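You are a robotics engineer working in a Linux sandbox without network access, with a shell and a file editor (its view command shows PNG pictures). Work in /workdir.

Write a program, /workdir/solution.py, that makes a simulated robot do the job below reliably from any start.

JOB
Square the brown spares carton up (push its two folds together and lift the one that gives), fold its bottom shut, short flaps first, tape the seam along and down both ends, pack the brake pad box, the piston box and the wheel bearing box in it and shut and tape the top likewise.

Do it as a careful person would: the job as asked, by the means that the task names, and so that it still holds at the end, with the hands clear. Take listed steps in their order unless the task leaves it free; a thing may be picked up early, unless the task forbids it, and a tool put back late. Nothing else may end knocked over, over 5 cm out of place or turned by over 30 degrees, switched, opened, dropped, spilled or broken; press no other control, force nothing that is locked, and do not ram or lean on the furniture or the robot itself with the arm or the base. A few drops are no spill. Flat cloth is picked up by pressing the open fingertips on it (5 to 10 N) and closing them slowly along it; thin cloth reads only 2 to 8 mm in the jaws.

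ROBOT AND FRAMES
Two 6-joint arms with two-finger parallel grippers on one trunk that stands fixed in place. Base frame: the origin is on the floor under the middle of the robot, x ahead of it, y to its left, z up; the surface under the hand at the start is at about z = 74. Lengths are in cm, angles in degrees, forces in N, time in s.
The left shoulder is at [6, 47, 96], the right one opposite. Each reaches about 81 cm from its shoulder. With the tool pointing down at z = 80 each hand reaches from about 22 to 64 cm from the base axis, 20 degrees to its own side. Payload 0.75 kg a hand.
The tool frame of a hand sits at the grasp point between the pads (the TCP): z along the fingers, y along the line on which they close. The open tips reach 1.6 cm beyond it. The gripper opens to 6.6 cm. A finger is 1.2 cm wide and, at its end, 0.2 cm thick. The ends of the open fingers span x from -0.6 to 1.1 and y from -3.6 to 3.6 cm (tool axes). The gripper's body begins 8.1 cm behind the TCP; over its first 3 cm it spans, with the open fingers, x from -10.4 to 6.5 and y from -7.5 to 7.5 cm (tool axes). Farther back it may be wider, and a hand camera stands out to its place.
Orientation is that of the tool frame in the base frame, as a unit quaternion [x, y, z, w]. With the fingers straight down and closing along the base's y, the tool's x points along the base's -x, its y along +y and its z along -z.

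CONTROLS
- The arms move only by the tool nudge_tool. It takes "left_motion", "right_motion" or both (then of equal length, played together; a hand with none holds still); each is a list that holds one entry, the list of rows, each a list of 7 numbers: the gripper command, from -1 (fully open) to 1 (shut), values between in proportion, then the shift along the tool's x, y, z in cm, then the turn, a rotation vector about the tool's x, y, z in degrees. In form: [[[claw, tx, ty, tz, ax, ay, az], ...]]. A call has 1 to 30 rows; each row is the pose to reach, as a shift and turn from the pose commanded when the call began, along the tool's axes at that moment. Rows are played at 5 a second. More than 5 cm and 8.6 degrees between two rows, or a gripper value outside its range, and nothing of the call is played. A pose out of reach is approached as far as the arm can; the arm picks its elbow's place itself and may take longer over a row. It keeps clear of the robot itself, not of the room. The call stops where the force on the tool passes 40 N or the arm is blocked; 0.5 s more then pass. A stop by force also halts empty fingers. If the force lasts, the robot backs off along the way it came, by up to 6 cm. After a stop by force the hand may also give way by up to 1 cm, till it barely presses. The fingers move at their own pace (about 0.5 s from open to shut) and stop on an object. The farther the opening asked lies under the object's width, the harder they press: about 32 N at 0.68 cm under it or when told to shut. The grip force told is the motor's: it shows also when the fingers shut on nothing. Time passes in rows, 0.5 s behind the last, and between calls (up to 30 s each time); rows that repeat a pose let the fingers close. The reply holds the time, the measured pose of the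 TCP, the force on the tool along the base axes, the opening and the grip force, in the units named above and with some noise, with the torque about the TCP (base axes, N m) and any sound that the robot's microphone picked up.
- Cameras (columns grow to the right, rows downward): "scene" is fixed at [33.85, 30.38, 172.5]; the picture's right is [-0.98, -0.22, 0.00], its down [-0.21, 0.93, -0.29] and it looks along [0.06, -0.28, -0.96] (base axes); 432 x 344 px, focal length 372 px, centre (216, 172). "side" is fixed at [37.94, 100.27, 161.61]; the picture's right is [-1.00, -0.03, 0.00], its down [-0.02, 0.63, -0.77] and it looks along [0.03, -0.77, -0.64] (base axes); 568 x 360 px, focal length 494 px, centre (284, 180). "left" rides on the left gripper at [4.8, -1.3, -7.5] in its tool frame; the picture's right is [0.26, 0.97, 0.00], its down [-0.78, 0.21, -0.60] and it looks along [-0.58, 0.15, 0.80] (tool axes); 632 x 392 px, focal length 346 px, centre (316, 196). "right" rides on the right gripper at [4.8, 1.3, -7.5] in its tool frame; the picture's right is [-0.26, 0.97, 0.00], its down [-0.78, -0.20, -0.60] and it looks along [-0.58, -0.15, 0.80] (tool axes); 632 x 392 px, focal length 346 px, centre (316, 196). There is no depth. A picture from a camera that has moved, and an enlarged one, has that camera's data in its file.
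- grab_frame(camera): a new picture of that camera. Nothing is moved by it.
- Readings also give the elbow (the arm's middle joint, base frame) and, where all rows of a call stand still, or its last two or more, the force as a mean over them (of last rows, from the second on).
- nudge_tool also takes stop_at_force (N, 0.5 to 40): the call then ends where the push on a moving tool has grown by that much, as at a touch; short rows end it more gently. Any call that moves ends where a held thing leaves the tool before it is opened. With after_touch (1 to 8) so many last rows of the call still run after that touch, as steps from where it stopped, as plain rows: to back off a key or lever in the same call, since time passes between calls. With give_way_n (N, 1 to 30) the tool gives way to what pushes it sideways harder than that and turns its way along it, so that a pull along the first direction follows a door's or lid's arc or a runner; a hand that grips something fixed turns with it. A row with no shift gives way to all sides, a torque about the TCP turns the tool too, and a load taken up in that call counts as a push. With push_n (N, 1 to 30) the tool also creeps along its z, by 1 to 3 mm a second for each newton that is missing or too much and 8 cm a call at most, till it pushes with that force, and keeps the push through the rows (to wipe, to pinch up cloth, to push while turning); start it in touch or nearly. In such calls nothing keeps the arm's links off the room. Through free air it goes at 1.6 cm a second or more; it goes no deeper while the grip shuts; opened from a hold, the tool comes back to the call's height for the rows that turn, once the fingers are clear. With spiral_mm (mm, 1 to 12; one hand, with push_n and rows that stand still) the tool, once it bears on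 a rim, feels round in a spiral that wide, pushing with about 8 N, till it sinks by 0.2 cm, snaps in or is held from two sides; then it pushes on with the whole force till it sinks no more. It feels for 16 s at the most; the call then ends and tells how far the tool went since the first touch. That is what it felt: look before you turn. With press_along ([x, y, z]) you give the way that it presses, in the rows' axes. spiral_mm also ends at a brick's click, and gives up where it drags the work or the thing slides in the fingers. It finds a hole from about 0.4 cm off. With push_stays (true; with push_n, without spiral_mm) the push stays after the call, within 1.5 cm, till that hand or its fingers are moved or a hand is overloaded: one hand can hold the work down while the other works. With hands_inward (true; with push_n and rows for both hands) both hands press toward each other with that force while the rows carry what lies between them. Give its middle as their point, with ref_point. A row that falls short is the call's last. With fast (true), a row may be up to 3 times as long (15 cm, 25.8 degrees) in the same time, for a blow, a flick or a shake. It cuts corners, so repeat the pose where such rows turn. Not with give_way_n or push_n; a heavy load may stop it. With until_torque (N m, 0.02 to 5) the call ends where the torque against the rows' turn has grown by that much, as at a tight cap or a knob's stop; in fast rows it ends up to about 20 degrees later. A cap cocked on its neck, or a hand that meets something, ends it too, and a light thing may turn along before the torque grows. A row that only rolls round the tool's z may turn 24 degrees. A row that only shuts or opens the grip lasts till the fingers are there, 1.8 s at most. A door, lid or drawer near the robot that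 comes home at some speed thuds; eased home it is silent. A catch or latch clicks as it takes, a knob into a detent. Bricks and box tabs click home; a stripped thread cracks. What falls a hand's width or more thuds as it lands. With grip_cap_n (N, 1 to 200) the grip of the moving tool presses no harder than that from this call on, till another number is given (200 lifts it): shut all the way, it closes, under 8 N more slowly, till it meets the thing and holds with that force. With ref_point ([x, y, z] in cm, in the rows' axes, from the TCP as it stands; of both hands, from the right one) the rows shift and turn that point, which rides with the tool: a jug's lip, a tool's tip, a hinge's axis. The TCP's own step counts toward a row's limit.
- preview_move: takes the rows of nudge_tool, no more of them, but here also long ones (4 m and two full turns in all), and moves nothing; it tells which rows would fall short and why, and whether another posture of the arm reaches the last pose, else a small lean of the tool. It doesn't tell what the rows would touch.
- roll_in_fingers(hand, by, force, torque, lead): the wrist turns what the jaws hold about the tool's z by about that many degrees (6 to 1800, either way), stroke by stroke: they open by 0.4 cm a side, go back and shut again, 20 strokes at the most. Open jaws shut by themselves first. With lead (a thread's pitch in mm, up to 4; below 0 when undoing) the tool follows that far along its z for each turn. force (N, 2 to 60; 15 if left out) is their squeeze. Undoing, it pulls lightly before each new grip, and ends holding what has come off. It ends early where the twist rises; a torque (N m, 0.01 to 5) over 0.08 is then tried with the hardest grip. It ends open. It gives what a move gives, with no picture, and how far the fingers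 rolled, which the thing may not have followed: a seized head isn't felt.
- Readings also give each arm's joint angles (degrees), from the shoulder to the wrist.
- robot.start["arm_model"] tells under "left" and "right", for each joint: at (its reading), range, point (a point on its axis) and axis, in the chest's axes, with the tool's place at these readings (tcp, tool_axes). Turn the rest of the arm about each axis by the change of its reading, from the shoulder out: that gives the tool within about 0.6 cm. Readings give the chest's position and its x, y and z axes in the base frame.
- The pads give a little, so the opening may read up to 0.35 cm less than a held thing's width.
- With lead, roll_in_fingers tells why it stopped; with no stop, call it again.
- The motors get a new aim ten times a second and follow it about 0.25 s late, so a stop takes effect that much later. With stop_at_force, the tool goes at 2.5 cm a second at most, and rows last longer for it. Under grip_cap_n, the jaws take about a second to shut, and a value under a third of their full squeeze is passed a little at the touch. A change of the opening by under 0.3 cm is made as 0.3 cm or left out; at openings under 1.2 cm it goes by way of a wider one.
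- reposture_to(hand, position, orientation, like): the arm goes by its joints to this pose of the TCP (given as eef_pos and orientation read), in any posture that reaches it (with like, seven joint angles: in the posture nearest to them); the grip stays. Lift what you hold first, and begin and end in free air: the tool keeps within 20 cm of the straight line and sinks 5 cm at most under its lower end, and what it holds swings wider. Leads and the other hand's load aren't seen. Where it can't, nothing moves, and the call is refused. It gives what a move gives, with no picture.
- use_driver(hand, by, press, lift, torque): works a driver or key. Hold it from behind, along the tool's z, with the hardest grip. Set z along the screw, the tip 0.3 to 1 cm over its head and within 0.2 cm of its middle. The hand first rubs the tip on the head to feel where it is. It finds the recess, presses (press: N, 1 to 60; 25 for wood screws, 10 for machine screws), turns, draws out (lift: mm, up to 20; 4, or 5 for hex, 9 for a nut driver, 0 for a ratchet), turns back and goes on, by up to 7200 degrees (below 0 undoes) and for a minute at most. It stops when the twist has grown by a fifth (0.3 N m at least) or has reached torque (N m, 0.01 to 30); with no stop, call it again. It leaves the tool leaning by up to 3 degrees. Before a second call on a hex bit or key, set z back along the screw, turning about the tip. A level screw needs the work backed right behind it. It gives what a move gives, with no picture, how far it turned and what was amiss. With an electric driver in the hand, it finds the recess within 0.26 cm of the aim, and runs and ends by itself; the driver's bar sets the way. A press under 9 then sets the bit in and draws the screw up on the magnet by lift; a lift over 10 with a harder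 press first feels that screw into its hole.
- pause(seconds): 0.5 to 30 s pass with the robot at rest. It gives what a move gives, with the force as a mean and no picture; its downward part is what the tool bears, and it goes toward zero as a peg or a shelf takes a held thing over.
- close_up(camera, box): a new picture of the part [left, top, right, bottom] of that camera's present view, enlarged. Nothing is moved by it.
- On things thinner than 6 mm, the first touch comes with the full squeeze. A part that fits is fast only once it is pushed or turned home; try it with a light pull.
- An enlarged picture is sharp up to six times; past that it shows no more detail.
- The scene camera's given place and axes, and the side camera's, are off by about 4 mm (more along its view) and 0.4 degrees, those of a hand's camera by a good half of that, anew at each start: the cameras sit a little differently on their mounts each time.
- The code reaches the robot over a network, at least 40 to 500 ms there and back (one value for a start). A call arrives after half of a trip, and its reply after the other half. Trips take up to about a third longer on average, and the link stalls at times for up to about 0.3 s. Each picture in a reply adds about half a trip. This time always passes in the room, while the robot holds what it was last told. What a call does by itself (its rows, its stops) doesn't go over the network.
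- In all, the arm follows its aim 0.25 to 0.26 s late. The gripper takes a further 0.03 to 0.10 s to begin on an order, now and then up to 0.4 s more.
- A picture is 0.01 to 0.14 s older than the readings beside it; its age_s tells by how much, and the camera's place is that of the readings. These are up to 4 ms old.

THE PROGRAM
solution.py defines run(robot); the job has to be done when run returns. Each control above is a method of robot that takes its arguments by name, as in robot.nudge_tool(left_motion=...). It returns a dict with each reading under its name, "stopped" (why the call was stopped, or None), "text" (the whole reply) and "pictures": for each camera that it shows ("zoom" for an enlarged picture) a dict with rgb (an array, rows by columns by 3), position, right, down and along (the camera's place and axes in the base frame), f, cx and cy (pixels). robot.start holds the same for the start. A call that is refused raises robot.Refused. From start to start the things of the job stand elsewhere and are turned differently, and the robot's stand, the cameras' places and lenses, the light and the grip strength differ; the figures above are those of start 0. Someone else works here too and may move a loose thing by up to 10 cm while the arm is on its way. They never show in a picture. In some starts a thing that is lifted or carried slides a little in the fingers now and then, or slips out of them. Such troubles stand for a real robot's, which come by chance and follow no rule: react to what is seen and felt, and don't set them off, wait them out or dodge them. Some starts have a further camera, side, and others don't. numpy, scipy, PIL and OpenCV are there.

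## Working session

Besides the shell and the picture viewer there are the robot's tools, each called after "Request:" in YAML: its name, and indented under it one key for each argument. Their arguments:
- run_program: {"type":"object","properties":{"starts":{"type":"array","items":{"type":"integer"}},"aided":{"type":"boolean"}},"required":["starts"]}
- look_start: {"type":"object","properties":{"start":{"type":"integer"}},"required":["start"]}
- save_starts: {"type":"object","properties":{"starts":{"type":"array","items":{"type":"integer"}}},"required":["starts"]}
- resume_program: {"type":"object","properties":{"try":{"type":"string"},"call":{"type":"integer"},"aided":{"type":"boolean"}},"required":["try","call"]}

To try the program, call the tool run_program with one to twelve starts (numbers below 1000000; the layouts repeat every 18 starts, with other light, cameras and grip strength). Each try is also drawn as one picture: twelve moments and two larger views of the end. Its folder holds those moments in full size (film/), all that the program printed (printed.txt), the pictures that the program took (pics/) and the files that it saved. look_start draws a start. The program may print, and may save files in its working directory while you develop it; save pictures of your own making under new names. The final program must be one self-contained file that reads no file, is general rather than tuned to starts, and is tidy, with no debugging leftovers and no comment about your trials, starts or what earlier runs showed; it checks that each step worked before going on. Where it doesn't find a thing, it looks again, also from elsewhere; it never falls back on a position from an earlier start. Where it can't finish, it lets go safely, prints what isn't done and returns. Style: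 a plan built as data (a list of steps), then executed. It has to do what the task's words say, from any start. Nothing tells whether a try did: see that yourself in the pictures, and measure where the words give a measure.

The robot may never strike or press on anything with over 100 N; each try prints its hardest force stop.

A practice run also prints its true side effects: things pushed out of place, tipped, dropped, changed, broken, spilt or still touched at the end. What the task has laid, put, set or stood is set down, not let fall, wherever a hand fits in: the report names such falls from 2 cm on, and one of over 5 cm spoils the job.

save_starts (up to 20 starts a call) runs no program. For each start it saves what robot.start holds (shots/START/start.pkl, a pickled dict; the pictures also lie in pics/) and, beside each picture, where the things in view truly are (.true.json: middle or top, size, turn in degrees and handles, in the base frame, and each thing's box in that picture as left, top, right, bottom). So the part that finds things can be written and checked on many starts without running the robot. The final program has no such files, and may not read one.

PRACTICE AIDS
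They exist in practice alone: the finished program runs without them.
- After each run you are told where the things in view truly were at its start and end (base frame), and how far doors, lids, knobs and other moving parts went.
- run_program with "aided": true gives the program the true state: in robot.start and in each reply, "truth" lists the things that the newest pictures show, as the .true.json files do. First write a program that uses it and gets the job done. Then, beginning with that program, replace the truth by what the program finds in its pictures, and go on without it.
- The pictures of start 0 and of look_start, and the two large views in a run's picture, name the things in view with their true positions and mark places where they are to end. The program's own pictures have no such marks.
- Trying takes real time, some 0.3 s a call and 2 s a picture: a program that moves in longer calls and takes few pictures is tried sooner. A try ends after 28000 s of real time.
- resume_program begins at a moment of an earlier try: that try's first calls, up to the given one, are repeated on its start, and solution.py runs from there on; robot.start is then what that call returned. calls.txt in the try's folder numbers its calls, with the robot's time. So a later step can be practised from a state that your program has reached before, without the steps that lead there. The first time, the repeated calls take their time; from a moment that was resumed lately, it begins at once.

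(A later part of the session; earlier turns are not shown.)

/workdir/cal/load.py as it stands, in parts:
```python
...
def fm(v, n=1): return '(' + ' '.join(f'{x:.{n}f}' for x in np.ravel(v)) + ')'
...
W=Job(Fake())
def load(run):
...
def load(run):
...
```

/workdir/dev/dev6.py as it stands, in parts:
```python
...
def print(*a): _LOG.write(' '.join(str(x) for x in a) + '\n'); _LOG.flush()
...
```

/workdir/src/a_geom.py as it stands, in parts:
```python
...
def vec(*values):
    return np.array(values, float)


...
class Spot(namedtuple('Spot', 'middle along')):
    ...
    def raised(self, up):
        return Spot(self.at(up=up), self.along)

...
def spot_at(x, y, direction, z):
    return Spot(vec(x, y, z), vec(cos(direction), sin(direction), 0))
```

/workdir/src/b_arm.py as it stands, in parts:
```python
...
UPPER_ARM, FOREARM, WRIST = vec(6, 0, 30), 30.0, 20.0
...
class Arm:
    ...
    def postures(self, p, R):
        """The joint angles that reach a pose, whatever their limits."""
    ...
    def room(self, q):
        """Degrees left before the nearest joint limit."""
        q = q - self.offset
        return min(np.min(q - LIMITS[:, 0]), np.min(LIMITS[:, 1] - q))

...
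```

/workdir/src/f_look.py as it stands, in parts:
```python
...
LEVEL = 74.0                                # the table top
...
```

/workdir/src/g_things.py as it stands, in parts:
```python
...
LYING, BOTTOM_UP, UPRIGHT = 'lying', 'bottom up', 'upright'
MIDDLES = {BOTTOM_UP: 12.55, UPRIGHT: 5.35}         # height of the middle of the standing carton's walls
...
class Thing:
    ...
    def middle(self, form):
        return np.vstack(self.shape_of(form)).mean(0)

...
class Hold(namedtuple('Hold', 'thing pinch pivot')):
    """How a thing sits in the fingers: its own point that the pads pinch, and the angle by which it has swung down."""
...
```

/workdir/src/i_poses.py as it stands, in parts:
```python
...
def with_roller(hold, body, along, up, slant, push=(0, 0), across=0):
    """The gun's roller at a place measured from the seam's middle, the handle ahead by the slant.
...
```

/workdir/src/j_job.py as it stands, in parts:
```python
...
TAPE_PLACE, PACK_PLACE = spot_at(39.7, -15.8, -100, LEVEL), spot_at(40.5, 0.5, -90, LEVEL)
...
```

```bash
cd /workdir; grep "hold tape\|Trouble\|ok carton (90 85 90 90" runs/148_start117/log.txt | cut -c1-130 | head -22; cat > cal/r1.py <<'E'
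exec(open('/workdir/cal/load.py').read())
arm=W.arms['right']
for piv,pinch in ((104,(1.5,0,.7)),(108,(1.5,0,.7)),(108,(1,0,.9)),(114,(1,0,.9)),(122,(1,0,.9))):
  for place in (TAPE_PLACE,spot_at(40.5,-15,-100,LEVEL),spot_at(39,-16.5,-100,LEVEL)):
    body=place.raised(MIDDLES[BOTTOM_UP]); h=Hold(W.gun,vec(*pinch),piv); o=[]
    for a in ((-13.2,-5.4,13),(-11.85,-5.7,13,(7.5,0)),(-11.85,-5.1,13,(9.5,0)),(-11.85,-5,13,(7.5,0)),(-11.85,-4.2,13,(9.5,0)),(-11.85,-4,17,(6.5,1.5)),(-11.85,-3.3,17,(6.5,1.5)),(-11.85,-1.6,22,(5.5,1.5)),(-11.6,1,24,(2.5,.5)),(-14.2,-1,28)):
        w=with_roller(h,body,*a); p=w.p-w.R@w.at; d=np.linalg.norm(p-WRIST*w.R[:,2]-arm.shoulder)
        o.append('%.1f/%3.0f'%(d,max([arm.room(q) for q in arm.postures(p,w.R)]+[-9])))
    print(piv,fm(place.middle[:2]),' '.join(o))
E
python3 cal/r1.py
```

```text
  [784] v69 ok carton (90 85 90 90) (40.3 -15.9 -100.7) err(-0.16 0.12 0.33) mis 0.007 firm 1586 next (90 85 28 90) -23 W(90) b(90
  [800] v71 hold tape g (-0.1 -0.1 6.7 -0.6 0.0) mis 0.013 w 2.17 err(0.3 -0.1 -0.0) piv 101.7 true 105.4
  [802] v72 hold tape g (0.4 -0.2 -2.0 0.3 0.1) mis 0.022 w 2.17 err(-0.1 -0.2 -0.3) piv 106.0 true 107.0
  [813] v73 hold tape g (0.3 0.1 0.3 1.4 0.1) mis 0.026 w 2.17 err(0.1 0.1 -0.4) piv 106.3 true 107.2
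Trouble at "tape its bottom": the right arm cannot reach [43. -4. 87.]
  [842] v74 hold tape g (-0.5 -0.3 6.7 0.1 -0.0) mis 0.030 w 2.17 err(-0.4 -0.1 -0.4) piv 113.0 true 112.3
  [948] v84 ok carton (90 85 90 90) (40.3 -14.6 -98.0) err(-0.15 0.12 -0.01) mis 0.016 firm 1512 next (90 85 51 90) 83 W(90) b(90 
  [962] v86 hold tape g (0.2 -0.4 11.6 -0.3 0.0) mis 0.032 w 2.17 err(-0.1 -0.1 -0.3) piv 106.6 true 106.9
  [972] v87 hold tape g (0.3 0.2 0.2 1.0 0.1) mis 0.025 w 2.17 err(0.1 0.1 -0.6) piv 106.8 true 106.9
Trouble at "tape its bottom": the right arm cannot reach [43. -3. 87.]
  [995] v88 hold tape g (-0.4 -0.3 8.5 0.3 0.1) mis 0.027 w 2.17 err(-0.3 -0.2 -0.3) piv 115.2 true 115.5
  [1158] v102 ok carton (90 85 90 90) (40.4 -16.2 -101.3) err(-0.15 0.11 -0.28) mis 0.010 firm 1475 next (90 85 28 90) -26 W(90) b
  [1174] v104 hold tape g (-0.1 -0.1 7.6 -0.5 -0.0) mis 0.026 w 2.17 err(0.2 -0.1 -0.3) piv 102.6 true 105.5
  [1176] v105 hold tape g (0.1 -0.3 -2.3 0.2 0.0) mis 0.029 w 2.17 err(-0.1 -0.1 -0.2) piv 105.7 true 106.4
  [1186] v106 hold tape g (0.3 0.2 0.6 1.5 0.1) mis 0.026 w 2.17 err(0.1 0.0 -0.4) piv 106.3 true 107.1
Trouble at "tape its bottom": the right arm cannot reach [43. -5. 87.]
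  [1218] v107 hold tape g (-0.3 -0.4 13.2 0.4 0.0) mis 0.005 w 2.17 err(-0.3 -0.2 -0.2) piv 119.5 true 119.5
  [1381] v121 ok carton (90 85 90 90) (40.2 -15.7 -100.1) err(-0.15 0.20 -0.13) mis 0.011 firm 1493 next (90 85 51 90) 60 W(90) b(
  [1396] v123 hold tape g (-0.2 -0.1 6.5 -0.4 0.0) mis 0.012 w 2.17 err(0.3 -0.1 -0.1) piv 101.5 true 105.2
  [1398] v124 hold tape g (0.5 -0.2 -1.4 0.2 0.1) mis 0.037 w 2.17 err(-0.1 -0.2 -0.4) piv 106.6 true 107.1
  [1409] v125 hold tape g (0.0 0.1 0.1 1.4 0.1) mis 0.032 w 2.17 err(0.1 0.1 -0.3) piv 106.7 true 107.5
Trouble at "tape its bottom": the right arm cannot reach [43. -4. 87.]
104 (39.7 -15.8) 58.9/ 19 59.9/  9 60.3/  2 60.3/  3 60.8/ -9 58.4/ 22 58.8/ 19 56.5/ 34 55.6/ 38 52.8/ 50
104 (40.5 -15.0) 59.8/ 10 60.8/ -9 61.2/ -9 61.2/ -9 61.7/ -9 59.3/ 15 59.7/ 11 57.4/ 29 56.4/ 34 53.7/ 47
104 (39.0 -16.5) 58.1/ 25 59.1/ 17 59.5/ 13 59.5/ 14 60.0/  7 57.6/ 28 58.0/ 25 55.8/ 37 54.8/ 42 52.1/ 53
108 (39.7 -15.8) 58.2/ 23 59.2/ 16 59.6/ 12 59.6/ 12 60.1/  5 57.7/ 27 58.1/ 24 55.8/ 37 54.9/ 42 52.1/ 53
108 (40.5 -15.0) 59.2/ 16 60.1/  5 60.6/ -5 60.5/ -3 61.1/ -9 58.6/ 21 59.0/ 18 56.7/ 33 55.7/ 38 53.0/ 49
108 (39.0 -16.5) 57.4/ 29 58.4/ 22 58.8/ 19 58.8/ 19 59.3/ 15 56.9/ 31 57.3/ 29 55.1/ 41 54.2/ 45 51.4/ 55
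108 (39.7 -15.8) 58.5/ 22 59.5/ 13 59.9/  9 59.9/  9 60.4/ -0 58.0/ 25 58.4/ 22 56.1/ 36 55.1/ 40 52.3/ 52
108 (40.5 -15.0) 59.4/ 14 60.4/  1 60.8/ -9 60.8/ -9 61.3/ -9 58.9/ 19 59.3/ 15 57.0/ 31 56.0/ 36 53.2/ 49
108 (39.0 -16.5) 57.7/ 27 58.7/ 20 59.1/ 17 59.1/ 17 59.6/ 12 57.2/ 30 57.6/ 27 55.3/ 39 54.4/ 43 51.6/ 55
114 (39.7 -15.8) 57.5/ 28 58.4/ 22 58.9/ 19 58.8/ 19 59.4/ 14 56.9/ 31 57.3/ 29 55.0/ 41 54.1/ 45 51.4/ 55
114 (40.5 -15.0) 58.4/ 22 59.4/ 15 59.8/ 10 59.7/ 11 60.3/  3 57.8/ 26 58.2/ 23 55.9/ 37 54.9/ 41 52.2/ 52
114 (39.0 -16.5) 56.7/ 33 57.6/ 27 58.1/ 24 58.0/ 25 58.6/ 21 56.1/ 36 56.6/ 33 54.3/ 44 53.4/ 48 50.6/ 58
122 (39.7 -15.8) 56.2/ 35 57.0/ 31 57.5/ 28 57.4/ 29 58.0/ 25 55.5/ 39 55.9/ 37 53.7/ 47 52.8/ 50 50.1/ 60
122 (40.5 -15.0) 57.2/ 30 57.9/ 25 58.4/ 22 58.3/ 23 58.9/ 19 56.4/ 34 56.8/ 32 54.5/ 43 53.6/ 47 51.0/ 57
122 (39.0 -16.5) 55.4/ 39 56.2/ 35 56.7/ 33 56.6/ 33 57.2/ 30 54.7/ 42 55.2/ 40 52.9/ 50 52.1/ 53 49.4/ 62
```

```bash
cd /workdir && ls src dev cal old | head -150 && wc -l src/*
```

```text
cal:
024_start0.pkl
an.py
ba.py
box5.py
canon.png
chk.py
col.py
env.py
fit.py
fit2.py
g7.py
gun1.py
gun2.py
gun3.py
gun4.py
gun5.py
gun6.py
gunset.py
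load.py
r1.py
reg.py
t1.py
t2.py
t3.py
t4.py
t5.py
t6.py
t7.py
t8.py
t9.py
trk.py
trk2.py
trk3.py
watch.py
wb.py
wb2.py
wb3.py

dev:
across.py
calls.py
dev2.py
dev3.py
dev4.py
dev5.py
dev6.py
e01.py
e02.py
e03.py
e04.py
e05.py
e06.py
e07.py
e08.py
e09.py
e10.py
e11.py
e12.py
e13.py
e14.py
e15.py
e16.py
e17.py
e18.py
e19.py
e20.py
e21.py
e22.py
e23.py
e24.py
e25.py
e26.py
e27.py
e28.py
e29.py
e30.py
e31.py
e32.py
e33.py
e34.py
e35.py
e36.py
e37.py
e38.py
e39.py
e40.py
e41.py
e42.py
e43.py
e44.py
e45.py
e46.py
e47.py
e48.py
e49.py
e50.py
e51.py
e52.py
e53.py
e54.py
e60.py
e61.py
e62.py
e63.py
ends.py
final.sh
gl.sh
gun.py
last.sh
lib.py
m1.py
m2.py
m3.py
m3b.py
m4.py
m4.sh
m5.py
m6.py
m7.py
mk.sh
mock.py
mock2.py
mock3.py
off.py
off2.py
packsearch.py
packsearch2.py
park.py
peek.py
rect.py
run.py
sheet.py
stand.py
sub.py
sum.py
swept.py
t_gun1.py
t_gun2.py
t_gun3.py
t_gun4.py
t_legs.py
tables.py
tl.sh
x1.py
x2.py
x3.py
x4.py

old:
   133 src/a_geom.py
   266 src/b_arm.py
   148 src/c_room.py
   132 src/d_cal.py
    83 src/e_fit.py
   102 src/f_look.py
   154 src/g_things.py
   202 src/h_find.py
    91 src/i_poses.py
   648 src/j_job.py
    28 src/y_plan.py
    12 src/z_run.py
  1999 total
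```

```bash
cd /workdir && grep -n "def start_strip" -A95 src/j_job.py; grep -n "TAPE_PLACE\|PIVOT" src/*.py
```

```text
414:    def start_strip(self):
415-        """Sticks the tape to the left end, above any strip from below, and rolls it up and along the seam."""
416-        roller, hold = self.roller, partial(holding, self.body)
417-        depth = 5.4 if self.carton.form.stance == BOTTOM_UP else 4.8
418-        self.move({'right': [roller(26, 0, 20, across=7), roller(15, 3, 35, across=9), roller(0, 3, 45, across=11),
419-                             roller(-14, 3, 45, across=9), roller(-15.5, 2, 38)]})
420-        self.see_gun()
421-        self.move({'right': [roller(-14.2, -1, 28), roller(-13.2, -depth, 13)]}, speed=1.5)
422-        self.settle('right')
423-        self.mark('wall')
424-        self.heard = ''
425-        self.move({'right': [roller(-11.85, -depth, 13), roller(-11.85, 0.2 - depth, 13, (4, 0))]}, speed=0.4)
426-        for rise, push in ((0.4, 7.5), (0.8, 8.5), (1.2, 9.5)):
427-            self.move({'right': [roller(-11.85, rise - depth, 13, (push, 0))]}, speed=0.4, hold=4)
428-            self.mark('stick')
429-            if 'rip' in self.heard:
430-                break
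431-        self.move({'right': [roller(-11.85, -3.3, 17, (6.5, 1.5)), roller(-11.85, -1.6, 22, (5.5, 1.5))]}, speed=0.4)
432-        self.mark('up')
433-        self.move({'right': [roller(-11.85, -0.3, 24, (3.5, 1.5)), roller(-11.6, 1, 24, (2.5, 0.5)),
434-                             roller(-10.6, 1.2, 24, (2, -0.5)), roller(-8.4, 1, 24, (2, -2.5))]}, speed=0.3)
435-        self.mark('edge')
436-        self.check_tape()
437-        self.move({'left': [Way(None), hold(0, 0.5, 0.8, 0), hold(0, -6.2, 0.8, 0), hold(0, -6.2, 0, 11)]}, speed=1)
438-        self.move({'right': [roller(along, 1, slant, (3.5, -push))
439-                             for along, slant, push in ((-7.5, 24, 3), (-6, 24, 7), (0, 27, 7), (8, 34, 7))]}, speed=0.6)
440-        self.mark('top')
441-        self.check_tape()
442-
443-    def check_tape(self):
444-        if 'rip' not in self.heard.split('snap')[-1]:
445-            raise Trouble('the tape does not come off the roll')
446-
447-    def end_strip(self):
448-        """Rolls the tape over the right edge and down that end, and cuts it there."""
449-        roller, hold = self.roller, partial(holding, self.body)
450-        self.move({'left': [hold(0, -6.2, 0, 0), hold(0, -6.2, 1, 0), hold(-2, 0.5, 1, 0), hold(-2, 0.5)]}, speed=1)
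451-        self.move({'right': [roller(9.5, 1, 40, (3.5, -7)), roller(11, 1, 44, (2.5, -3)), roller(13.2, 1, 48, (1, 0)),
452-                             roller(13.2, -0.8, 54)]}, speed=0.4, spin=2)
453-        self.mark('off')
454-        self.settle('right')
455-        self.move({'right': [roller(11.85, -1.3, 54), roller(11.85, -1.3, 54, (-5, -1))]}, speed=0.4, hold=2)
456-        self.mark('over')
457-        self.heard, depth, arm = '', 4, self.arms['right']
458-        for slant in (54, 50, 44, 38, 30):
459-            self.move({'right': [roller(11.85, -depth, slant, (-5, -1.5))]}, speed=0.4, spin=2)
460-            self.mark(f'down{slant}')
461-            if 'snap' in self.heard:
462-                break
463-            depth += np.clip(arm.point(arm.at)[2] - self.body.at(up=5.25 - 5.5)[2], 0, 1.5)
464-        self.move({'right': [roller(11.85, -depth, slant), roller(14.5, -depth + 0.5, slant), roller(19, 1, 25)]}, speed=1)
465-
466-    def tape_shows(self):
467-        """Tells whether the carton's flaps are shut under a strip that runs along the seam and down each end."""
468-        views = self.locate(self.carton, self.end_views())
469-        return self.shows_shut(views) and strip_shows(views, self.body, SEAM + LEGS)
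470-
471-    # ------------------------------------------------------------------ boxes
472-    def grasp(self, hand, thing, spot, way, width, squeeze):
473-        arm = self.arms[hand]
474-        self.move({hand: [way]}, speed=1.5)
475-        self.move({hand: [Way(None, claw=SHUT)]}, hold=5, grip_cap_n=squeeze)
476-        if abs(self.width(hand) - width) > 0.6:
477-            raise Trouble(f'the fingers have not closed on the {thing.name}')
478-        p, R = arm.pose
479-        arm.hold = Hold(thing, (p + R @ PIN - spot.middle) @ spot.axes * (1, 0, 1), heading((-R[2, 2], -R[2, 0])))
480-        thing.spot = spot
481-        del self.blocks[thing.name]
482-
483-    def release(self, hand, spot, away, claw=OPEN):
484-        arm = self.arms[hand]
485-        thing, arm.hold, arm.load = arm.hold.thing, None, None
486-        self.move({hand: [Way(None, claw=claw)]}, hold=4)
487-        self.put(thing, spot)
488-        self.move({hand: [away._replace(claw=claw)]}, speed=1.5)
489-
490-    def pick(self, hand, box, spot, ways):
491-        self.get_ready({hand: ways}, box.name)
492-        self.confirm(box, hand)
493-        self.grasp(hand, box, spot, ways[1], box.form[1], 15)
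494-        self.move({hand: ways[2:]}, speed=1.5)
495-
496-    def set_down(self, hand, spots):
497-        """Sets the held box level on the table, at the first of the spots that the hand can get to."""
498-        arm = self.arms[hand]
499-        for spot in spots:
500-            if self.can(hand, ways := with_box(arm.hold, spot)[:3], 'table', room=0):
501-                self.get_ready({hand: ways}, 'table')
502-                with suppress(Trouble):
503-                    self.see_hold(hand)
504-                _, low, down, away = with_box(arm.hold, spot)
505-                self.move({hand: [low, down]}, speed=1, hold=1)
506-                return self.release(hand, spot, away)
507-        raise Trouble(f'there is no place to set the {arm.hold.thing.name} down')
508-
509-    def into_carton(self, box, spot, height=LOWEST):
src/i_poses.py:6:PIVOT = 108                                 # the gun's angle in the fingers at work
src/j_job.py:4:TAPE_PLACE, PACK_PLACE = spot_at(39.7, -15.8, -100, LEVEL), spot_at(40.5, 0.5, -90, LEVEL)
src/j_job.py:287:        self.bring(TAPE_PLACE)
src/j_job.py:316:            lack = PIVOT - arm.hold.pivot
src/j_job.py:592:            self.bring(TAPE_PLACE)
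```

```bash
cd /workdir && cat cal/r1.py; cat dev/t_legs.py; cat dev/m4.sh; cat dev/tl.sh; cat dev/final.sh; cat dev/mk.sh
```

```text
exec(open('/workdir/cal/load.py').read())
arm=W.arms['right']
for piv,pinch in ((104,(1.5,0,.7)),(108,(1.5,0,.7)),(108,(1,0,.9)),(114,(1,0,.9)),(122,(1,0,.9))):
  for place in (TAPE_PLACE,spot_at(40.5,-15,-100,LEVEL),spot_at(39,-16.5,-100,LEVEL)):
    body=place.raised(MIDDLES[BOTTOM_UP]); h=Hold(W.gun,vec(*pinch),piv); o=[]
    for a in ((-13.2,-5.4,13),(-11.85,-5.7,13,(7.5,0)),(-11.85,-5.1,13,(9.5,0)),(-11.85,-5,13,(7.5,0)),(-11.85,-4.2,13,(9.5,0)),(-11.85,-4,17,(6.5,1.5)),(-11.85,-3.3,17,(6.5,1.5)),(-11.85,-1.6,22,(5.5,1.5)),(-11.6,1,24,(2.5,.5)),(-14.2,-1,28)):
        w=with_roller(h,body,*a); p=w.p-w.R@w.at; d=np.linalg.norm(p-WRIST*w.R[:,2]-arm.shoulder)
        o.append('%.1f/%3.0f'%(d,max([arm.room(q) for q in arm.postures(p,w.R)]+[-9])))
    print(piv,fm(place.middle[:2]),' '.join(o))
class Dev(Dev):
    def mark(s, tag):
        if tag in ('wall', 'stick', 'up'):
            super().mark(tag); print('   heard', repr(s.heard), 'piv %.1f' % s.arms['right'].hold.pivot, fm(s.arms['right'].hold.pinch))
    def tape_shows(s):
        views = s.locate(s.carton, s.end_views()); o = []
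        for along in (-10.9, 10.9):
            o.append(''.join('#' if strip_shows(views, s.body, [(along, 5.25 - d)]) else '.' for d in np.arange(3, 7.1, 0.2)))
        r = s.shows_shut(views) and strip_shows(views, s.body, SEAM + LEGS); print('  tape', r, *o); return r
    def convinces(s, thing, form, fits):
        return super().convinces(thing, form, fits) if Job.convinces(s, thing, form, fits) else False
cd /workdir; python3 dev/m4.py 0 1 2 3 4 5 6 7 8 > tmp/o1.txt 2>&1 & python3 dev/m4.py 9 10 11 12 13 14 15 16 17 > tmp/o2.txt 2>&1; wait; cat tmp/o1.txt tmp/o2.txt | sed 's/ box//; s/     park//; s/ left / /; s/ pad//; s/wheel //' | tr '\n' ' ' | sed 's/\(True\|False\) \([0-9]*\)/\1 \2\n/g' | cut -c1-330
for r in /workdir/runs/$1*; do echo; echo -n ${r##*/}; grep "stick\|\] wall\|\] up \|   heard\|  tape \|Trouble\|CRASH" $r/log.txt | sed -e 's/ C(.*|r/ |r/' -e 's/ piv.*//' | awk '/^   heard/{printf "%s", $0; next}{printf "\n%s", $0}' | cut -c1-150; done
#!/bin/bash
# the final program: src without the dev hooks
cd /workdir; cat src/*.py | grep -v 'self\.mark(\|self\.last_' > solution.py; python3 -m py_compile solution.py && python3 -m pyflakes solution.py 2>/dev/null; wc solution.py; awk 'length>130' solution.py | wc -l
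#!/bin/bash
# mk.sh [python lines...] : dev build
cd /workdir; cat src/[a-y]_*.py dev/dev6.py > solution.py; for a in "$@"; do if [ -f "$a" ]; then cat "$a"; else echo "$a"; fi >> solution.py; done; python3 -m py_compile solution.py && echo ok
```

```bash
cd /workdir && cat src/i_poses.py; sed -n 1,135p src/j_job.py
```

```text
# --------------------------------------------------------------------------- poses of the hands at the work
LEAD = vec(0, 0, 1.7)                       # the front corner of leaning fingertips
PAD = vec(0.8, 0, 1.7)                      # where leaning fingertips bear on something level
GRIP, NOSE = vec(1.6, 0, 2.9), vec(24.75, 0, 0)     # where the fingers take the gun, and the edge on which it tilts
PIVOT = 108                                 # the gun's angle in the fingers at work


def on_flat(point, spot, lift=0, force=None):
    """The open fingertips on the flat carton, upright so that they do not slip."""
    return Way(spot.at(*point, 1 + lift), leaning(spot.across, 0), OPEN, force, TIP)


def at_folds(front, wall, push=0, gap=0, lift=0):
    """Shut fingertips in the two folds of the lying carton, whose walls stand at that angle to its lower long wall."""
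    lean, under = np.interp(wall, [20, 85], [24, 54]), np.interp(wall, [FLAT, 12, 60, 90], [-0.1, -0.35, -0.35, 0])
    return {'left': Way(front.at(-10.6 - 0.2 * sin(wall) - gap, 0, sin(lean) - 0.2 + lift), leaning(front.along, lean),
                        SHUT, push * front.along - min(push, 1.5) * Z, LEAD),
            'right': Way(front.at(10.6 + 15 * cos(wall) + gap, 0, 15 * sin(wall) + under + lift), leaning(-front.along, 30),
                         SHUT, -push * front.along, LEAD)}


def past_square(hinge, angle, push=3.5):
    """The left fingertips lift the long wall about its hinge while the right ones pin the short wall upright."""
    wall = hinge.along * cos(angle) - Z * sin(angle)
    return {'left': Way(hinge.at(up=0.45) - 21.3 * wall, leaning(hinge.along, 54), SHUT, push * wall, LEAD),
            'right': Way(hinge.at(up=15.15), leaning(-hinge.along, 30), SHUT, -9 * Z, LEAD)}


def between_hands(spot, height, roll=0, gap=0, push=0, lean=86):
    """Both hands with spread fingertips on the carton's short walls, rolled about its length."""
    return {hand: Way(spot.at(-side * (10.9 + gap), 0, height), turn(-spot.along, roll) @ leaning(side * spot.along, lean),
                      claw_for(3.3), side * push * spot.along, TIP) for hand, side in SIDES.items()}


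def on_short_flaps(body, flap, angle, reach, lift=0, push=0, roll=0, gap=6.6, wall=90):
    """The open hands on the short flaps: with both fingertips (flap 0), or astride a long flap (-1 front, 1 back).
    The tips meet a steep flap end on, where they do not slip."""
    ways = {}
    for hand, side in SIDES.items():
        inward = about_z(wall - 90) @ body.along * side
        normal, outward = Z * sin(angle) - inward * cos(angle), inward * sin(angle) + Z * cos(angle)
        R = leaning(inward, np.clip(96 - angle, 55, 88))
        outer = flap * np.sign(R[:, 1] @ body.across)
        ways[hand] = Way(body.at(-side * 10.67, flap * 2.48, 4.7) + reach * outward + (0.3 + lift) * normal,
                         R @ about_z(outer * roll), claw_for(gap), -push * normal, vec(0.6, -outer * (gap / 2 + 0.1), 1.7))
    return ways


def on_long_flap(body, flap, along, reach, angle, lift=0, push=0):
    """A point on the outside of a long flap, and a push there."""
    inward = -flap * body.across
    normal, outward = Z * sin(angle) - inward * cos(angle), inward * sin(angle) + Z * cos(angle)
    return body.at(along, flap * 7.68, 5.05) + reach * outward + (0.25 + lift) * normal, -push * normal


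def holding(body, along=0.3, across=1.3, lift=0, push=15):
    """The shut left fingers, camera up, lying across the seam from the front."""
    skew, lean = (np.interp(across, [-6.2, -1], ends) for ends in ([32, 18], [42, 63]))
    R = leaning(body.along * sin(skew) + body.across * cos(skew), lean) @ about_z(180)
    return Way(body.at(along, across, 5.3 + lift), R, SHUT, -push * Z, LEAD)


def on_gun(spot, grip, tilt, lean, lift=0):
    """The hand at that point of the gun while the gun stands on its nose, tilted up by that angle."""
    return Way(spot.at(*NOSE + about_y(tilt) @ (grip - NOSE) + lift * Z), leaning(spot.along, lean))


def with_roller(hold, body, along, up, slant, push=(0, 0), across=0):
    """The gun's roller at a place measured from the seam's middle, the handle ahead by the slant.
    Allows for the give of the grip, and of the wrist, which sets the roller aside."""
    force = push[0] * body.along + push[1] * Z
    u, v = -Z * cos(slant) - body.along * sin(slant), Z * sin(slant) - body.along * cos(slant)
    R = np.column_stack([u, v, cross(u, v)]) @ hold.axes.T
    roller, middle = hold.points(ROLLER), hold.points(GUN_MIDDLE)
    moment = (cross(R @ roller, -force) + cross(R @ middle, -9.81 * GUN_MASS * Z)) @ cross(u, v) / 100
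    give = turn(hold.axes[:, 2], np.sign(moment) * np.interp(abs(moment), [0, 0.5, 0.9, 1.3, 2.5], [0, 1.8, 5.5, 7, 8]))
    across += np.interp(along, [-11, -8, 12], [0.65, 0.15, 0.35]) + np.interp(push[0], [-5, 0], [-0.4, 0])
    return Way(body.at(along, across, 5.25 + up), R @ give.T, SHUT, force, give @ roller)


def on_box(spot, lean, ahead, height, tilt=0):
    """Ways to a box along the open fingers, and up with it. A tilt to the side reaches farther."""
    R, p = turn(spot.along, tilt) @ leaning(spot.along, lean), spot.at(ahead, 0, height + 2 * abs(sin(tilt)))
    return [Way(p - 7 * R[:, 2], R, OPEN), Way(p, R), Way(p + 6 * Z, R)]


def with_box(hold, spot):
    """Ways down to the spot with a held box, and away from it along the fingers."""
    R = spot.axes @ hold.axes.T
    return [Way(spot.at(*hold.pinch) + shift, R, at=PIN) for shift in (5 * Z, 1.5 * Z, -0.05 * Z, Z - 6 * R[:, 2])]

# --------------------------------------------------------------------------- the job
# Where the carton is worked on, chosen for the reach of both arms, and the room that it needs there.
TAPE_PLACE, PACK_PLACE = spot_at(39.7, -15.8, -100, LEVEL), spot_at(40.5, 0.5, -90, LEVEL)
WORK_PLACE = Block(vec(41, -12, LEVEL), np.eye(3), vec(14, 23.5, 9))
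OPEN_PLACE = vec(45, -55, LEVEL)            # where the right hand can lift the gun whichever way it points
# Where the hand goes in the carton with each box: its place, direction and lean, and how it takes the box.
Slot = namedtuple('Slot', 'along across direction lean first_lean ahead depth on')
SLOTS = {BRAKE: Slot(-5, 3.1, 126, 32, 26, 2.2, -0.15, None), PISTON: Slot(5.5, 2.7, 47, 27, 27, 0.8, 0, None),
         BEARING: Slot(-5, 3.1, 126, 32, 32, 1.7, 0.3, BRAKE)}
FLOOR, LOWEST = 0.75, 5.4                   # heights of the carton's inner floor, and of the TCP as deep as the hand fits in
# Where the tape has to lie: along the carton, and up from the middle of its walls.
SEAM, LEGS = [(along, 5.3) for along in range(-10, 11, 2)], list(product((-10.9, 10.9), (4.3, 2.5, 0.6)))


def gap_between(points, blocks):
    """The least level distance of the points from the blocks."""
    return min((np.linalg.norm(np.maximum(np.abs((points - middle) @ axes) - half, 0), axis=1).min()
                for middle, axes, half in blocks), default=np.inf)


def footprint(spot, size):
    return spot.holds([np.mgrid[-0.5:0.5:5j, -0.5:0.5:3j, 0:1:2j].reshape(3, -1).T * size])[0]


def strip_shows(views, body, track):
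    """Tells whether the colour is stronger than on the card beside it, all along the track. Glare may wash it out in a view."""
    def contrast(view, along, up):
        points = vec([body.at(along, across, up) for across in (-3.4, 3.4, -1.7, -0.9, 0.9, 1.7)])
        strength = cv2.remap(cv2.blur(view.tints[1], (3, 3)), np.float32(view.pixels(points)), None, cv2.INTER_LINEAR)[0]
        faced = up > 5 or (view.place - body.middle) @ body.along / along > 1.5
        return strength[2:].max() / strength[:2].max() if faced and strength[:2].min() > 0.07 else 0

    return all(any(contrast(view, *point) > 1.33 for view in views) for point in track)


class Job(Watcher):
    """The steps of the job. Each looks first, does what is still to do, and checks the result."""

    def __init__(self, robot):
        super().__init__(robot)
        self.fold_push = 15                 # N; raised when the fold does not give
        self.opened = False                 # whether the folds were pushed before
        self.gun_home = None                # where the gun was taken from, till it is back there

    def both(self, stages, **options):
        self.move({hand: [stage[hand] for stage in stages] for hand in HANDS}, **options)

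    def ready_both(self, stages):
        self.get_ready({hand: [stage[hand] for stage in stages] for hand in HANDS}, CARTON)
        return self.confirm(self.carton, *HANDS)

    @property
    def body(self):
        """The middle of the standing carton's walls."""
        return self.carton.spot.raised(MIDDLES[self.carton.form.stance])

    @property
    def flat_place(self):
        """Where the carton is opened: far enough from the gun to leave the right hand room."""
        return spot_at(40.5, max(-9.5, self.gun.spot.middle[1] + 39.5), -90, LEVEL)

    # ------------------------------------------------------------------ moving the carton
    def bring(self, goal):
        for play in (1.3, 1.6, 2, 2.5):
            self.see(self.carton)
            if self.carton.spot.near(goal, play, 3 * play):
                return
            if self.carton.form.stance == LYING:
                self.drag(goal)
            elif self.carton.form.stance == BOTTOM_UP:
                self.carry(goal, self.carton.form, (MIDDLES[BOTTOM_UP],) * 2, lift=1.5)
            else:
                self.carry(goal, self.carton.form, (6.5, 6.5), lean=65)
        raise Trouble('the carton could not be brought to its place')

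    def drag(self, goal):
        """Slides the lying carton over the table, pressed flat. The left hand helps where it reaches."""
        start, high, paths = self.carton.spot, 15 * sin(self.carton.form.wall), {}
        for hand, point in (('right', (5, 0)), ('left', (-16, -6))):
            at, pull = partial(on_flat, point), 2.5 * unit(goal.at(*point) - start.at(*point))
            ways = [at(start, 11 + high / 2), at(start, 1), at(start), at(start, 0, -4 * Z), at(start, 0, -8 * Z),
                    *[at(start.toward(goal, share), 0, pull - 8 * Z) for share in np.linspace(0.05, 1, 6)],
                    at(goal), at(goal, 5 + high)]
            if hand == 'right' or self.can(hand, ways, CARTON):
                paths[hand] = ways
        self.get_ready(paths, CARTON)
        self.confirm(self.carton, *paths)
        self.move({hand: ways[1:4] for hand, ways in paths.items()}, speed=1.1, hold=2)
        felt = {hand: (self.arms[hand].point(TIP) - ways[3].p) * Z for hand, ways in paths.items()}
        for part in (slice(4, -2), slice(-2, None)):
            self.move({hand: [way._replace(p=way.p + felt[hand]) for way in ways[part]] for hand, ways in paths.items()},
                      speed=1.1, spin=3, hold=1)
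        self.put(self.carton, goal)

    def carry(self, goal, form, heights, rolls=(0, 0), lift=0, lean=86):
        """Takes the carton between both hands to the goal, rolling it about its length on the way."""
        start = self.carton.spot

        def at(share, up, gap=0, push=6):
            height, roll = (a + share * (b - a) for a, b in (heights, rolls))
            return between_hands(start.toward(goal, share), height + up, roll, gap, push, lean)

        take = [at(0, 0, 3.5, 0), at(0, 0, 1, 0), at(0, 0, 0, 0), at(0, 0)]
        bring = [at(share, lift) for share in np.linspace(0, 1, 7)]
        leave = [at(1, 0.1), at(1, 0.1, 0, 0), at(1, 0.1, 3.5, 0)]
        self.ready_both(take + bring + leave)
        self.both(take[1:], speed=0.7, hold=3)
        self.both(bring, speed=1.5, spin=5)
        self.put(self.carton, goal, form)
        self.both(leave[:1], speed=0.8, hold=1)
        self.both(leave[1:], speed=0.8)

    def square(self):
        """Opens the flat carton by its two folds, and creases it past square so that it stays open."""
        self.clear_work_place()
        if self.carton.form.stance != LYING or self.carton.form.wall >= SQUARE:
            return
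        self.bring(self.flat_place)
        self.crease_folds(self.lift_fold())
        self.locate(self.carton)
        if self.carton.form.wall < SQUARE:
            raise Trouble('the carton has not stayed square')

    def fold_stages(self):
        """The lying carton's lower wall, and the stages in which the fingertips come to its folds and lift one.
        Folds that were opened before give at once."""
        spot, wall = self.carton.spot, self.carton.form.wall
        front, middle = Spot(spot.at(-7.5 * cos(wall)), spot.along), max(30, wall + 15)

        def pushing(angle, share=1):
            share *= 1 if wall < FLAT + 2 else min(1, (angle - wall + 10) / 50)
            return at_folds(front, angle, share * np.interp(angle, [8, 16, 30, 40, 86], [self.fold_push, 11, 8, 6, 2.5]))

        come = [at_folds(front, wall, 0, gap, lift) for gap, lift in ((2, 4), (1.3, 0.5), (0.6, 0.1), (0.4, 0))]
```

```bash
cd /workdir && sed -n 135,414p src/j_job.py
```

```text
        come = [at_folds(front, wall, 0, gap, lift) for gap, lift in ((2, 4), (1.3, 0.5), (0.6, 0.1), (0.4, 0))]
        push = [pushing(wall, share) for share in np.linspace(0.1, 1, 10)] + [pushing(wall + 3), pushing(wall + 6)]
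        begin, rise = ([pushing(angle) for angle in np.linspace(*ends, 7)[1:]] for ends in ((wall + 6, middle), (middle, 86)))
        return front, come, push, begin, rise

    def lift_fold(self):
        """Pushes the folds together and lifts the right one till the short walls stand. Returns the lower wall."""
        front, come, push, begin, rise = self.fold_stages()
        views = self.ready_both(come + begin + rise)
        if self.opened:
            self.measure_wall(views)
            front, come, push, begin, rise = self.fold_stages()
        self.opened = True
        self.both(come[1:2], speed=1.2)
        self.both(come[2:], speed=0.4)
        self.both(push[:-2], hold=1)
        self.mark('push')
        self.both(push[-2:], speed=0.2)
        self.mark('give')
        self.both(begin, speed=0.6)
        self.mark('mid')
        if not -2.5 < (self.astray('right') - self.astray('left')) @ front.along < 1:
            self.fold_push += 3
            self.both([push[3], push[0], *come[1::-1]], speed=0.6)
            raise Trouble('the fold has not given')
        self.both(rise, speed=0.8)
        self.mark('risen')
        return front

    def crease_folds(self, front):
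        """Pins the right wall upright and lifts the left fold, so that the walls bend well past square."""
        hinge = Spot(vec(*self.arms['left'].point(LEAD)[:2], LEVEL) + 21.3 * front.along, front.along)
        for angles in ((0,), (5, 10, 15, 20), (30, 37, 43)):
            self.both([past_square(hinge, angle) for angle in angles], speed=0.5, spin=3, hold=2, stop_at_force=20)
            self.mark(f'past{angles[-1]}')
            if angles[-1] < 30 and (self.astray('right')[2] < -0.8 or self.astray('left') @ front.along < -0.9):
                self.both([past_square(hinge, 0, 1), *(at_folds(front, angle) for angle in (80, 60, 40)),
                           at_folds(front, 30, 0, 3), at_folds(front, 30, 0, 3, 6)], speed=1)
                raise Trouble('a fingertip has slipped from its fold')
        self.both([past_square(hinge, angle, 1) for angle in (35, 25, 15, 5, 0)], speed=1.5)
        self.move({'left': [Way(hinge.at(-25.3, 0, 1.5), at=LEAD)]}, speed=1.5)
        self.move({'right': [Way(hinge.at(up=18), at=LEAD)]}, speed=1)
        self.put(self.carton, Spot(hinge.at(-9.2), hinge.along), Form(LYING, 80))

    def stand_up(self):
        self.square()
        if self.carton.form.stance == LYING:
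            self.carry(PACK_PLACE, Form(BOTTOM_UP), (7.7, MIDDLES[BOTTOM_UP]), (0, 90), lift=5.5)
            self.locate(self.carton)
        if self.carton.form.stance == LYING:
            raise Trouble('the carton has not been stood up')

    def turn_over(self):
        """Open and upright the carton has the same outline as shut and bottom up; the tape tells them apart."""
        self.clear_work_place()
        if self.carton.form.stance == BOTTOM_UP:
            self.carry(PACK_PLACE, Form(UPRIGHT), (8.9, 8.9), (-90, 90), lift=4.5)
        if strip_shows(self.locate(self.carton), self.carton.spot.raised(MIDDLES[BOTTOM_UP]), SEAM):
            self.reshape(stance=BOTTOM_UP, shorts=85, front=90, back=90)
            raise Trouble('the carton has not been turned over')

    # ------------------------------------------------------------------ folding
    def fold(self):
        """Folds the short flaps in, and the long ones over them."""
        self.see(self.carton)
        creases = {'shorts': self.crease_shorts, 'front': partial(self.crease, -1), 'back': partial(self.crease, 1)}
        for flaps, crease in creases.items():
            if not getattr(self.carton.form, flaps):
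                self.clear_work_place()
                self.bring(PACK_PLACE)
                crease()
                if not self.rule_out(self.locate(self.carton), **{flaps: 0}):
                    self.reshape(**{flaps: 0})
                    raise Trouble('the flaps have not stayed folded')

    def reshape(self, **angles):
        self.put(self.carton, self.carton.spot, self.carton.form._replace(**angles))

    def crease_shorts(self):
        """Folds both short flaps in at once under spread fingertips, which keep the carton square."""
        at = partial(on_short_flaps, self.body, 0)
        come = [at(0, 5.5, lift, push, wall=self.carton.form.wall) for lift, push in ((4.5, 0), (1.5, 0), (0, 0), (-0.1, 1.5))]
        crease = [at(angle, reach, 0, 18 / reach) for angle, reach in
                  ((6, 5.5), (20, 5.5), (35, 5.5), (50, 5.2), (65, 4.7), (80, 4.3), (95, 4), (105, 4))]
        leave = [at(90, 4), at(65, 4, 1), at(45, 3, 2), at(90, -4, 4.5)]
        self.ready_both(come + crease + leave)
        self.both(come[1:2], speed=0.8)
        self.both(come[2:] + crease[:2], speed=0.3)
        self.mark('shorts20')
        self.both(crease[2:], speed=0.6, hold=5)
        self.mark('shorts')
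        self.both(leave, speed=1.2)
        self.reshape(wall=90, shorts=PRESSED)

    def crease(self, flap):
        """Holds the short flaps down and creases one long flap over them."""
        at, shorts = partial(on_short_flaps, self.body, flap), self.carton.form.shorts
        come = [at(90, -4, 4), at(shorts, 3.3, 1.5), at(shorts + 5, 3.3), at(92, 2.8, 0, 4)]
        down = partial(at, 100, 2.5, 0, 6)
        crease = [down(roll) for roll in range(0, 81, 10)] + [down(80, gap) for gap in (6.2, 5.7, 5.2, 4.8, 4.4)]
        leave = [down(80, 5.5), down(80), down(40), down(), at(90, 2.5, 1.5), at(90, -4, 3.5)]
        self.ready_both(come + crease + leave)
        self.both(come[1:], speed=0.7)
        self.mark('astride')
        self.both(crease, speed=0.8, spin=5, hold=3)
        self.both(leave, speed=1.2)
        self.reshape(shorts=85, **{'front' if flap < 0 else 'back': CREASED})

    def shut_flaps(self):
        """Presses both long flaps flat at once; the left hand stays to hold them."""
        body = self.body

        def at(angle, lift=0, push=0):
            (left, down), (right, force) = (on_long_flap(body, flap, along, 5.5, angle, lift, push)
                                            for flap, along in ((-1, 0), (1, 3)))
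            return {'left': holding(body)._replace(p=left, force=down),
                    'right': Way(right, leaning(-body.along, 45), SHUT, force, PAD)}

        come = [at(25, 4), at(28, 0.8)]
        press = [at(angle, 0, push) for angle, push in ((31, 0.5), (40, 1.3), (52, 2.3), (65, 3.3), (78, 4), (90, 5))]
        hold = [holding(body, across=2, lift=0.5, push=3), holding(body, across=2, push=8), holding(body)]
        leave = [at(90, lift)['right'] for lift in (0, 3, 8)]
        self.ready_both(come + press + [{'left': left, 'right': right} for left, right in zip(hold, leave)])
        self.both(come[1:], speed=1.2)
        self.both(press, speed=0.6)
        self.mark('pressed')
        self.move({'left': hold}, speed=0.6, hold=1)
        self.move({'right': leave}, speed=1.5)
        self.reshape(front=90, back=90)
        if not self.shows_shut(self.locate(self.carton, self.end_views())):
            raise Trouble('the flaps are not held shut')

    def shows_shut(self, views):
        return self.carton.form.front == 90 and all(self.rule_out(views, back=angle) for angle in (CREASED, PRESSED))

    def end_views(self):
        """Low pictures of the carton's ends by the hands that are free."""
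        body = self.body
        return [view for hand, side in SIDES.items() for view in self.views_from(
            hand, (self.viewpoint(hand, body.at(-side * far, -aside, up), body.at(-side * 7, 0, 4), spin)
                   for far, aside, up in ((32, 6, 22), (28, 8, 26), (24, 8, 28)) for spin in (0, 40, -40)))]

    # ------------------------------------------------------------------ taping
    def tape(self):
        """Lays one strip up one end, along the seam and down the other end."""
        self.see(self.carton)
        if self.gun_home:
            self.fetch_gun()
        if self.carton.form.back == 90 and self.tape_shows():
            return
        self.see(self.gun)
        self.clear_work_place()
        self.bring(TAPE_PLACE)
        self.shut_flaps()
        self.take_gun()
        self.start_strip()
        self.end_strip()
        self.return_gun()
        self.move({'left': [holding(self.body, -2, 0.5, 0, 0), holding(self.body, -2, 0, 9, 0)]}, speed=1.5)
        self.fetch_gun()
        if not self.tape_shows():
            raise Trouble('the tape does not hold the seam and both ends')

    def roller(self, *place, **options):
        return with_roller(self.arms['right'].hold, self.body, *place, **options)

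    def take_gun(self):
        """Lifts the gun by its handle, so that it swings down in the fingers and hangs from them."""
        arm, at = self.arms['right'], partial(on_gun, self.gun.spot, GRIP)
        come = [at(0, 4, 7)._replace(claw=OPEN), at(0, 4, 0.2)]
        rise = [at(tilt, 4 + tilt / 2, 0.2) for tilt in (10, 20, 30, 40, 50, 58)] + [at(58, 34, 6)]
        self.get_ready({'right': come + rise}, GUN)
        self.confirm(self.gun, 'right')
        self.grasp('right', self.gun, self.gun.spot, come[1], 2.1, 200)
        self.gun_home = self.gun_home or self.gun.spot
        arm.load = GUN_MASS / 2, np.zeros(3)
        self.move({'right': rise}, speed=1.8)
        arm.hold = Hold(self.gun, PINCH, 95)
        lean = 34
        for play in (3, 3, 4, 8):
            self.see_gun()
            lack = PIVOT - arm.hold.pivot
            if lack < play:
                return
            lean += min(lack, 18)
            self.move({'right': [at(58, lean, lean / 2 - 11)]}, spin=2, hold=2)
            arm.hold = arm.hold.moved(0, 0, min(lack, 18))
        raise Trouble('the tape gun does not hang as it should')

    def see_gun(self):
        arm = self.arms['right']
        self.see_hold('right')
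        arm.load = GUN_MASS, arm.hold.points(GUN_MIDDLE)

    def return_gun(self):
        """Stands the gun on its nose and lays it down where it lay."""
        arm, spot = self.arms['right'], self.gun_home
        lean = min(arm.hold.pivot - 64, 46)

        def at(share, lift=0.2):
            grip = share * (arm.hold.pinch - PIN @ arm.hold.axes) + (1 - share) * (GRIP - X)
            tilt = share * (arm.hold.pivot - lean)
            return on_gun(spot, grip, tilt, np.interp(tilt, [0, 64], [4, lean]), lift)

        self.get_ready({'right': [at(1, 7), at(1, 1)]}, 'table')
        with suppress(Trouble):
            self.see_gun()
        self.move({'right': [at(1, 1)]}, speed=1.5, spin=4)
        arm.load = GUN_MASS / 2, np.zeros(3)
        self.move({'right': [at(share) for share in np.linspace(0.88, 0, 8)]}, speed=1.5)
        self.release('right', spot, at(0, 8))

    def fetch_gun(self):
        """Checks that the gun lies in its place, and brings it back there if it has slipped from the fingers."""
        gun = self.gun
        for _ in range(5):
            self.locate(gun)
            if gun.form == PLATE_DOWN and gun.spot.near(self.gun_home, 3, 15):
                self.gun_home = None
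                return
            if not (self.lift_gun() or self.slide_gun() if gun.form in (PLATE_DOWN, PLATE_UP) else self.tip_gun()):
                self.bring(PACK_PLACE)
        raise Trouble('the tape gun could not be brought back')

    def stroke_gun(self, track):
        """Takes shut fingertips along a track of points and forces. Tells whether there was a way."""
        for lean, hand, direction in product((0, 15, 30), reversed(HANDS), range(0, 360, 45)):
            ways = [Way(point, leaning(about_z(direction) @ X, lean), SHUT, -push * Z, TIP) for point, push in track]
            if self.can(hand, ways, GUN):
                self.get_ready({hand: ways}, GUN)
                self.move({hand: ways[1:]}, speed=1)
                return True
        return False

    def tip_gun(self):
        """Presses on the gun where it stands on edge and pulls it over, onto its plate if there is room."""
        gun, spot = self.gun, self.gun.spot
        hub, upward = spot.at(*gun.rested(HUB, gun.form)), spot.axes @ gun.resting(gun.form)[1][:, 2]
        others = [block for name in (CARTON, 'leaflet', 'platform') for block in self.blocks[name]]
        for toward in sorted((-upward, upward), key=lambda way: gap_between([hub + 11 * way], others) < 1):
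            if self.stroke_gun([(hub + far * toward + up * Z, push) for far, up, push in
                                ((1, 9, 0), (1, 5, 0), (1, 5, 7), (4.5, 4.9, 7), (8, 3.6, 4), (8, 9, 0))]):
                self.put(gun, Spot(spot.middle + 7 * toward, spot.along), PLATE_UP if toward @ upward > 0 else PLATE_DOWN)
                return True
        return False

    def slide_gun(self):
        """Presses on the roll of the lying gun and slides it to where the hand has room for its handle."""
        gun, spot = self.gun, self.gun.spot
        top = spot.at(*gun.rested(HUB - 1.5 * Y, gun.form)) + 2.9 * Z
        shift = (OPEN_PLACE - top) * (1, 1, 0) + self.dice.normal(size=3) * (1.5, 1.5, 0)
        pull = [(top + share * shift, 10) for share in (0, 0, 1)]
        if self.stroke_gun([(top + 5 * Z, 0), (top, 0), *pull, (top + shift, 0), (top + shift + 5 * Z, 0)]):
            self.put(gun, Spot(spot.middle + shift, spot.along))
            return True
        return False

    def lift_gun(self):
        """Lifts the lying gun in a light grip, so that it swings down, and lays it at its place. One that lies plate
        up is taken with the hand turned round. Tells whether there was a way."""
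        gun, spot, arm = self.gun, self.gun.spot, self.arms['right']
        turned = gun.form == PLATE_UP
        grip = spot.at(*gun.rested(GRIP - 2.4 * turned * X, gun.form) + 0.2 * Z)
        for first, last, ahead in product((4, 25, -20, 40), (10, 0, 25), (8, 0)):
            low, high = (leaning(spot.along, lean) @ about_z(180 * turned) for lean in (first, last))
            ways = [Way(grip - 7 * low[:, 2], low, OPEN), Way(grip, low), Way(grip + ahead * spot.along + 27 * Z, high)]
            if self.can('right', ways, GUN):
                self.get_ready({'right': ways}, GUN)
                self.confirm(gun, 'right')
                self.grasp('right', gun, spot, ways[1], 2.1, 12)
                arm.load = GUN_MASS / 2, np.zeros(3)
                gun.form, arm.hold = PLATE_DOWN, Hold(gun, PINCH + 2 * turned * Z, 105 - last if turned else 75 + last)
                self.move({'right': ways[2:]}, speed=1.5)
                self.move({'right': [Way(None)]}, hold=3, grip_cap_n=200)
                self.mark('lifted')
                self.return_gun()
                return True
        return False

    def start_strip(self):
```

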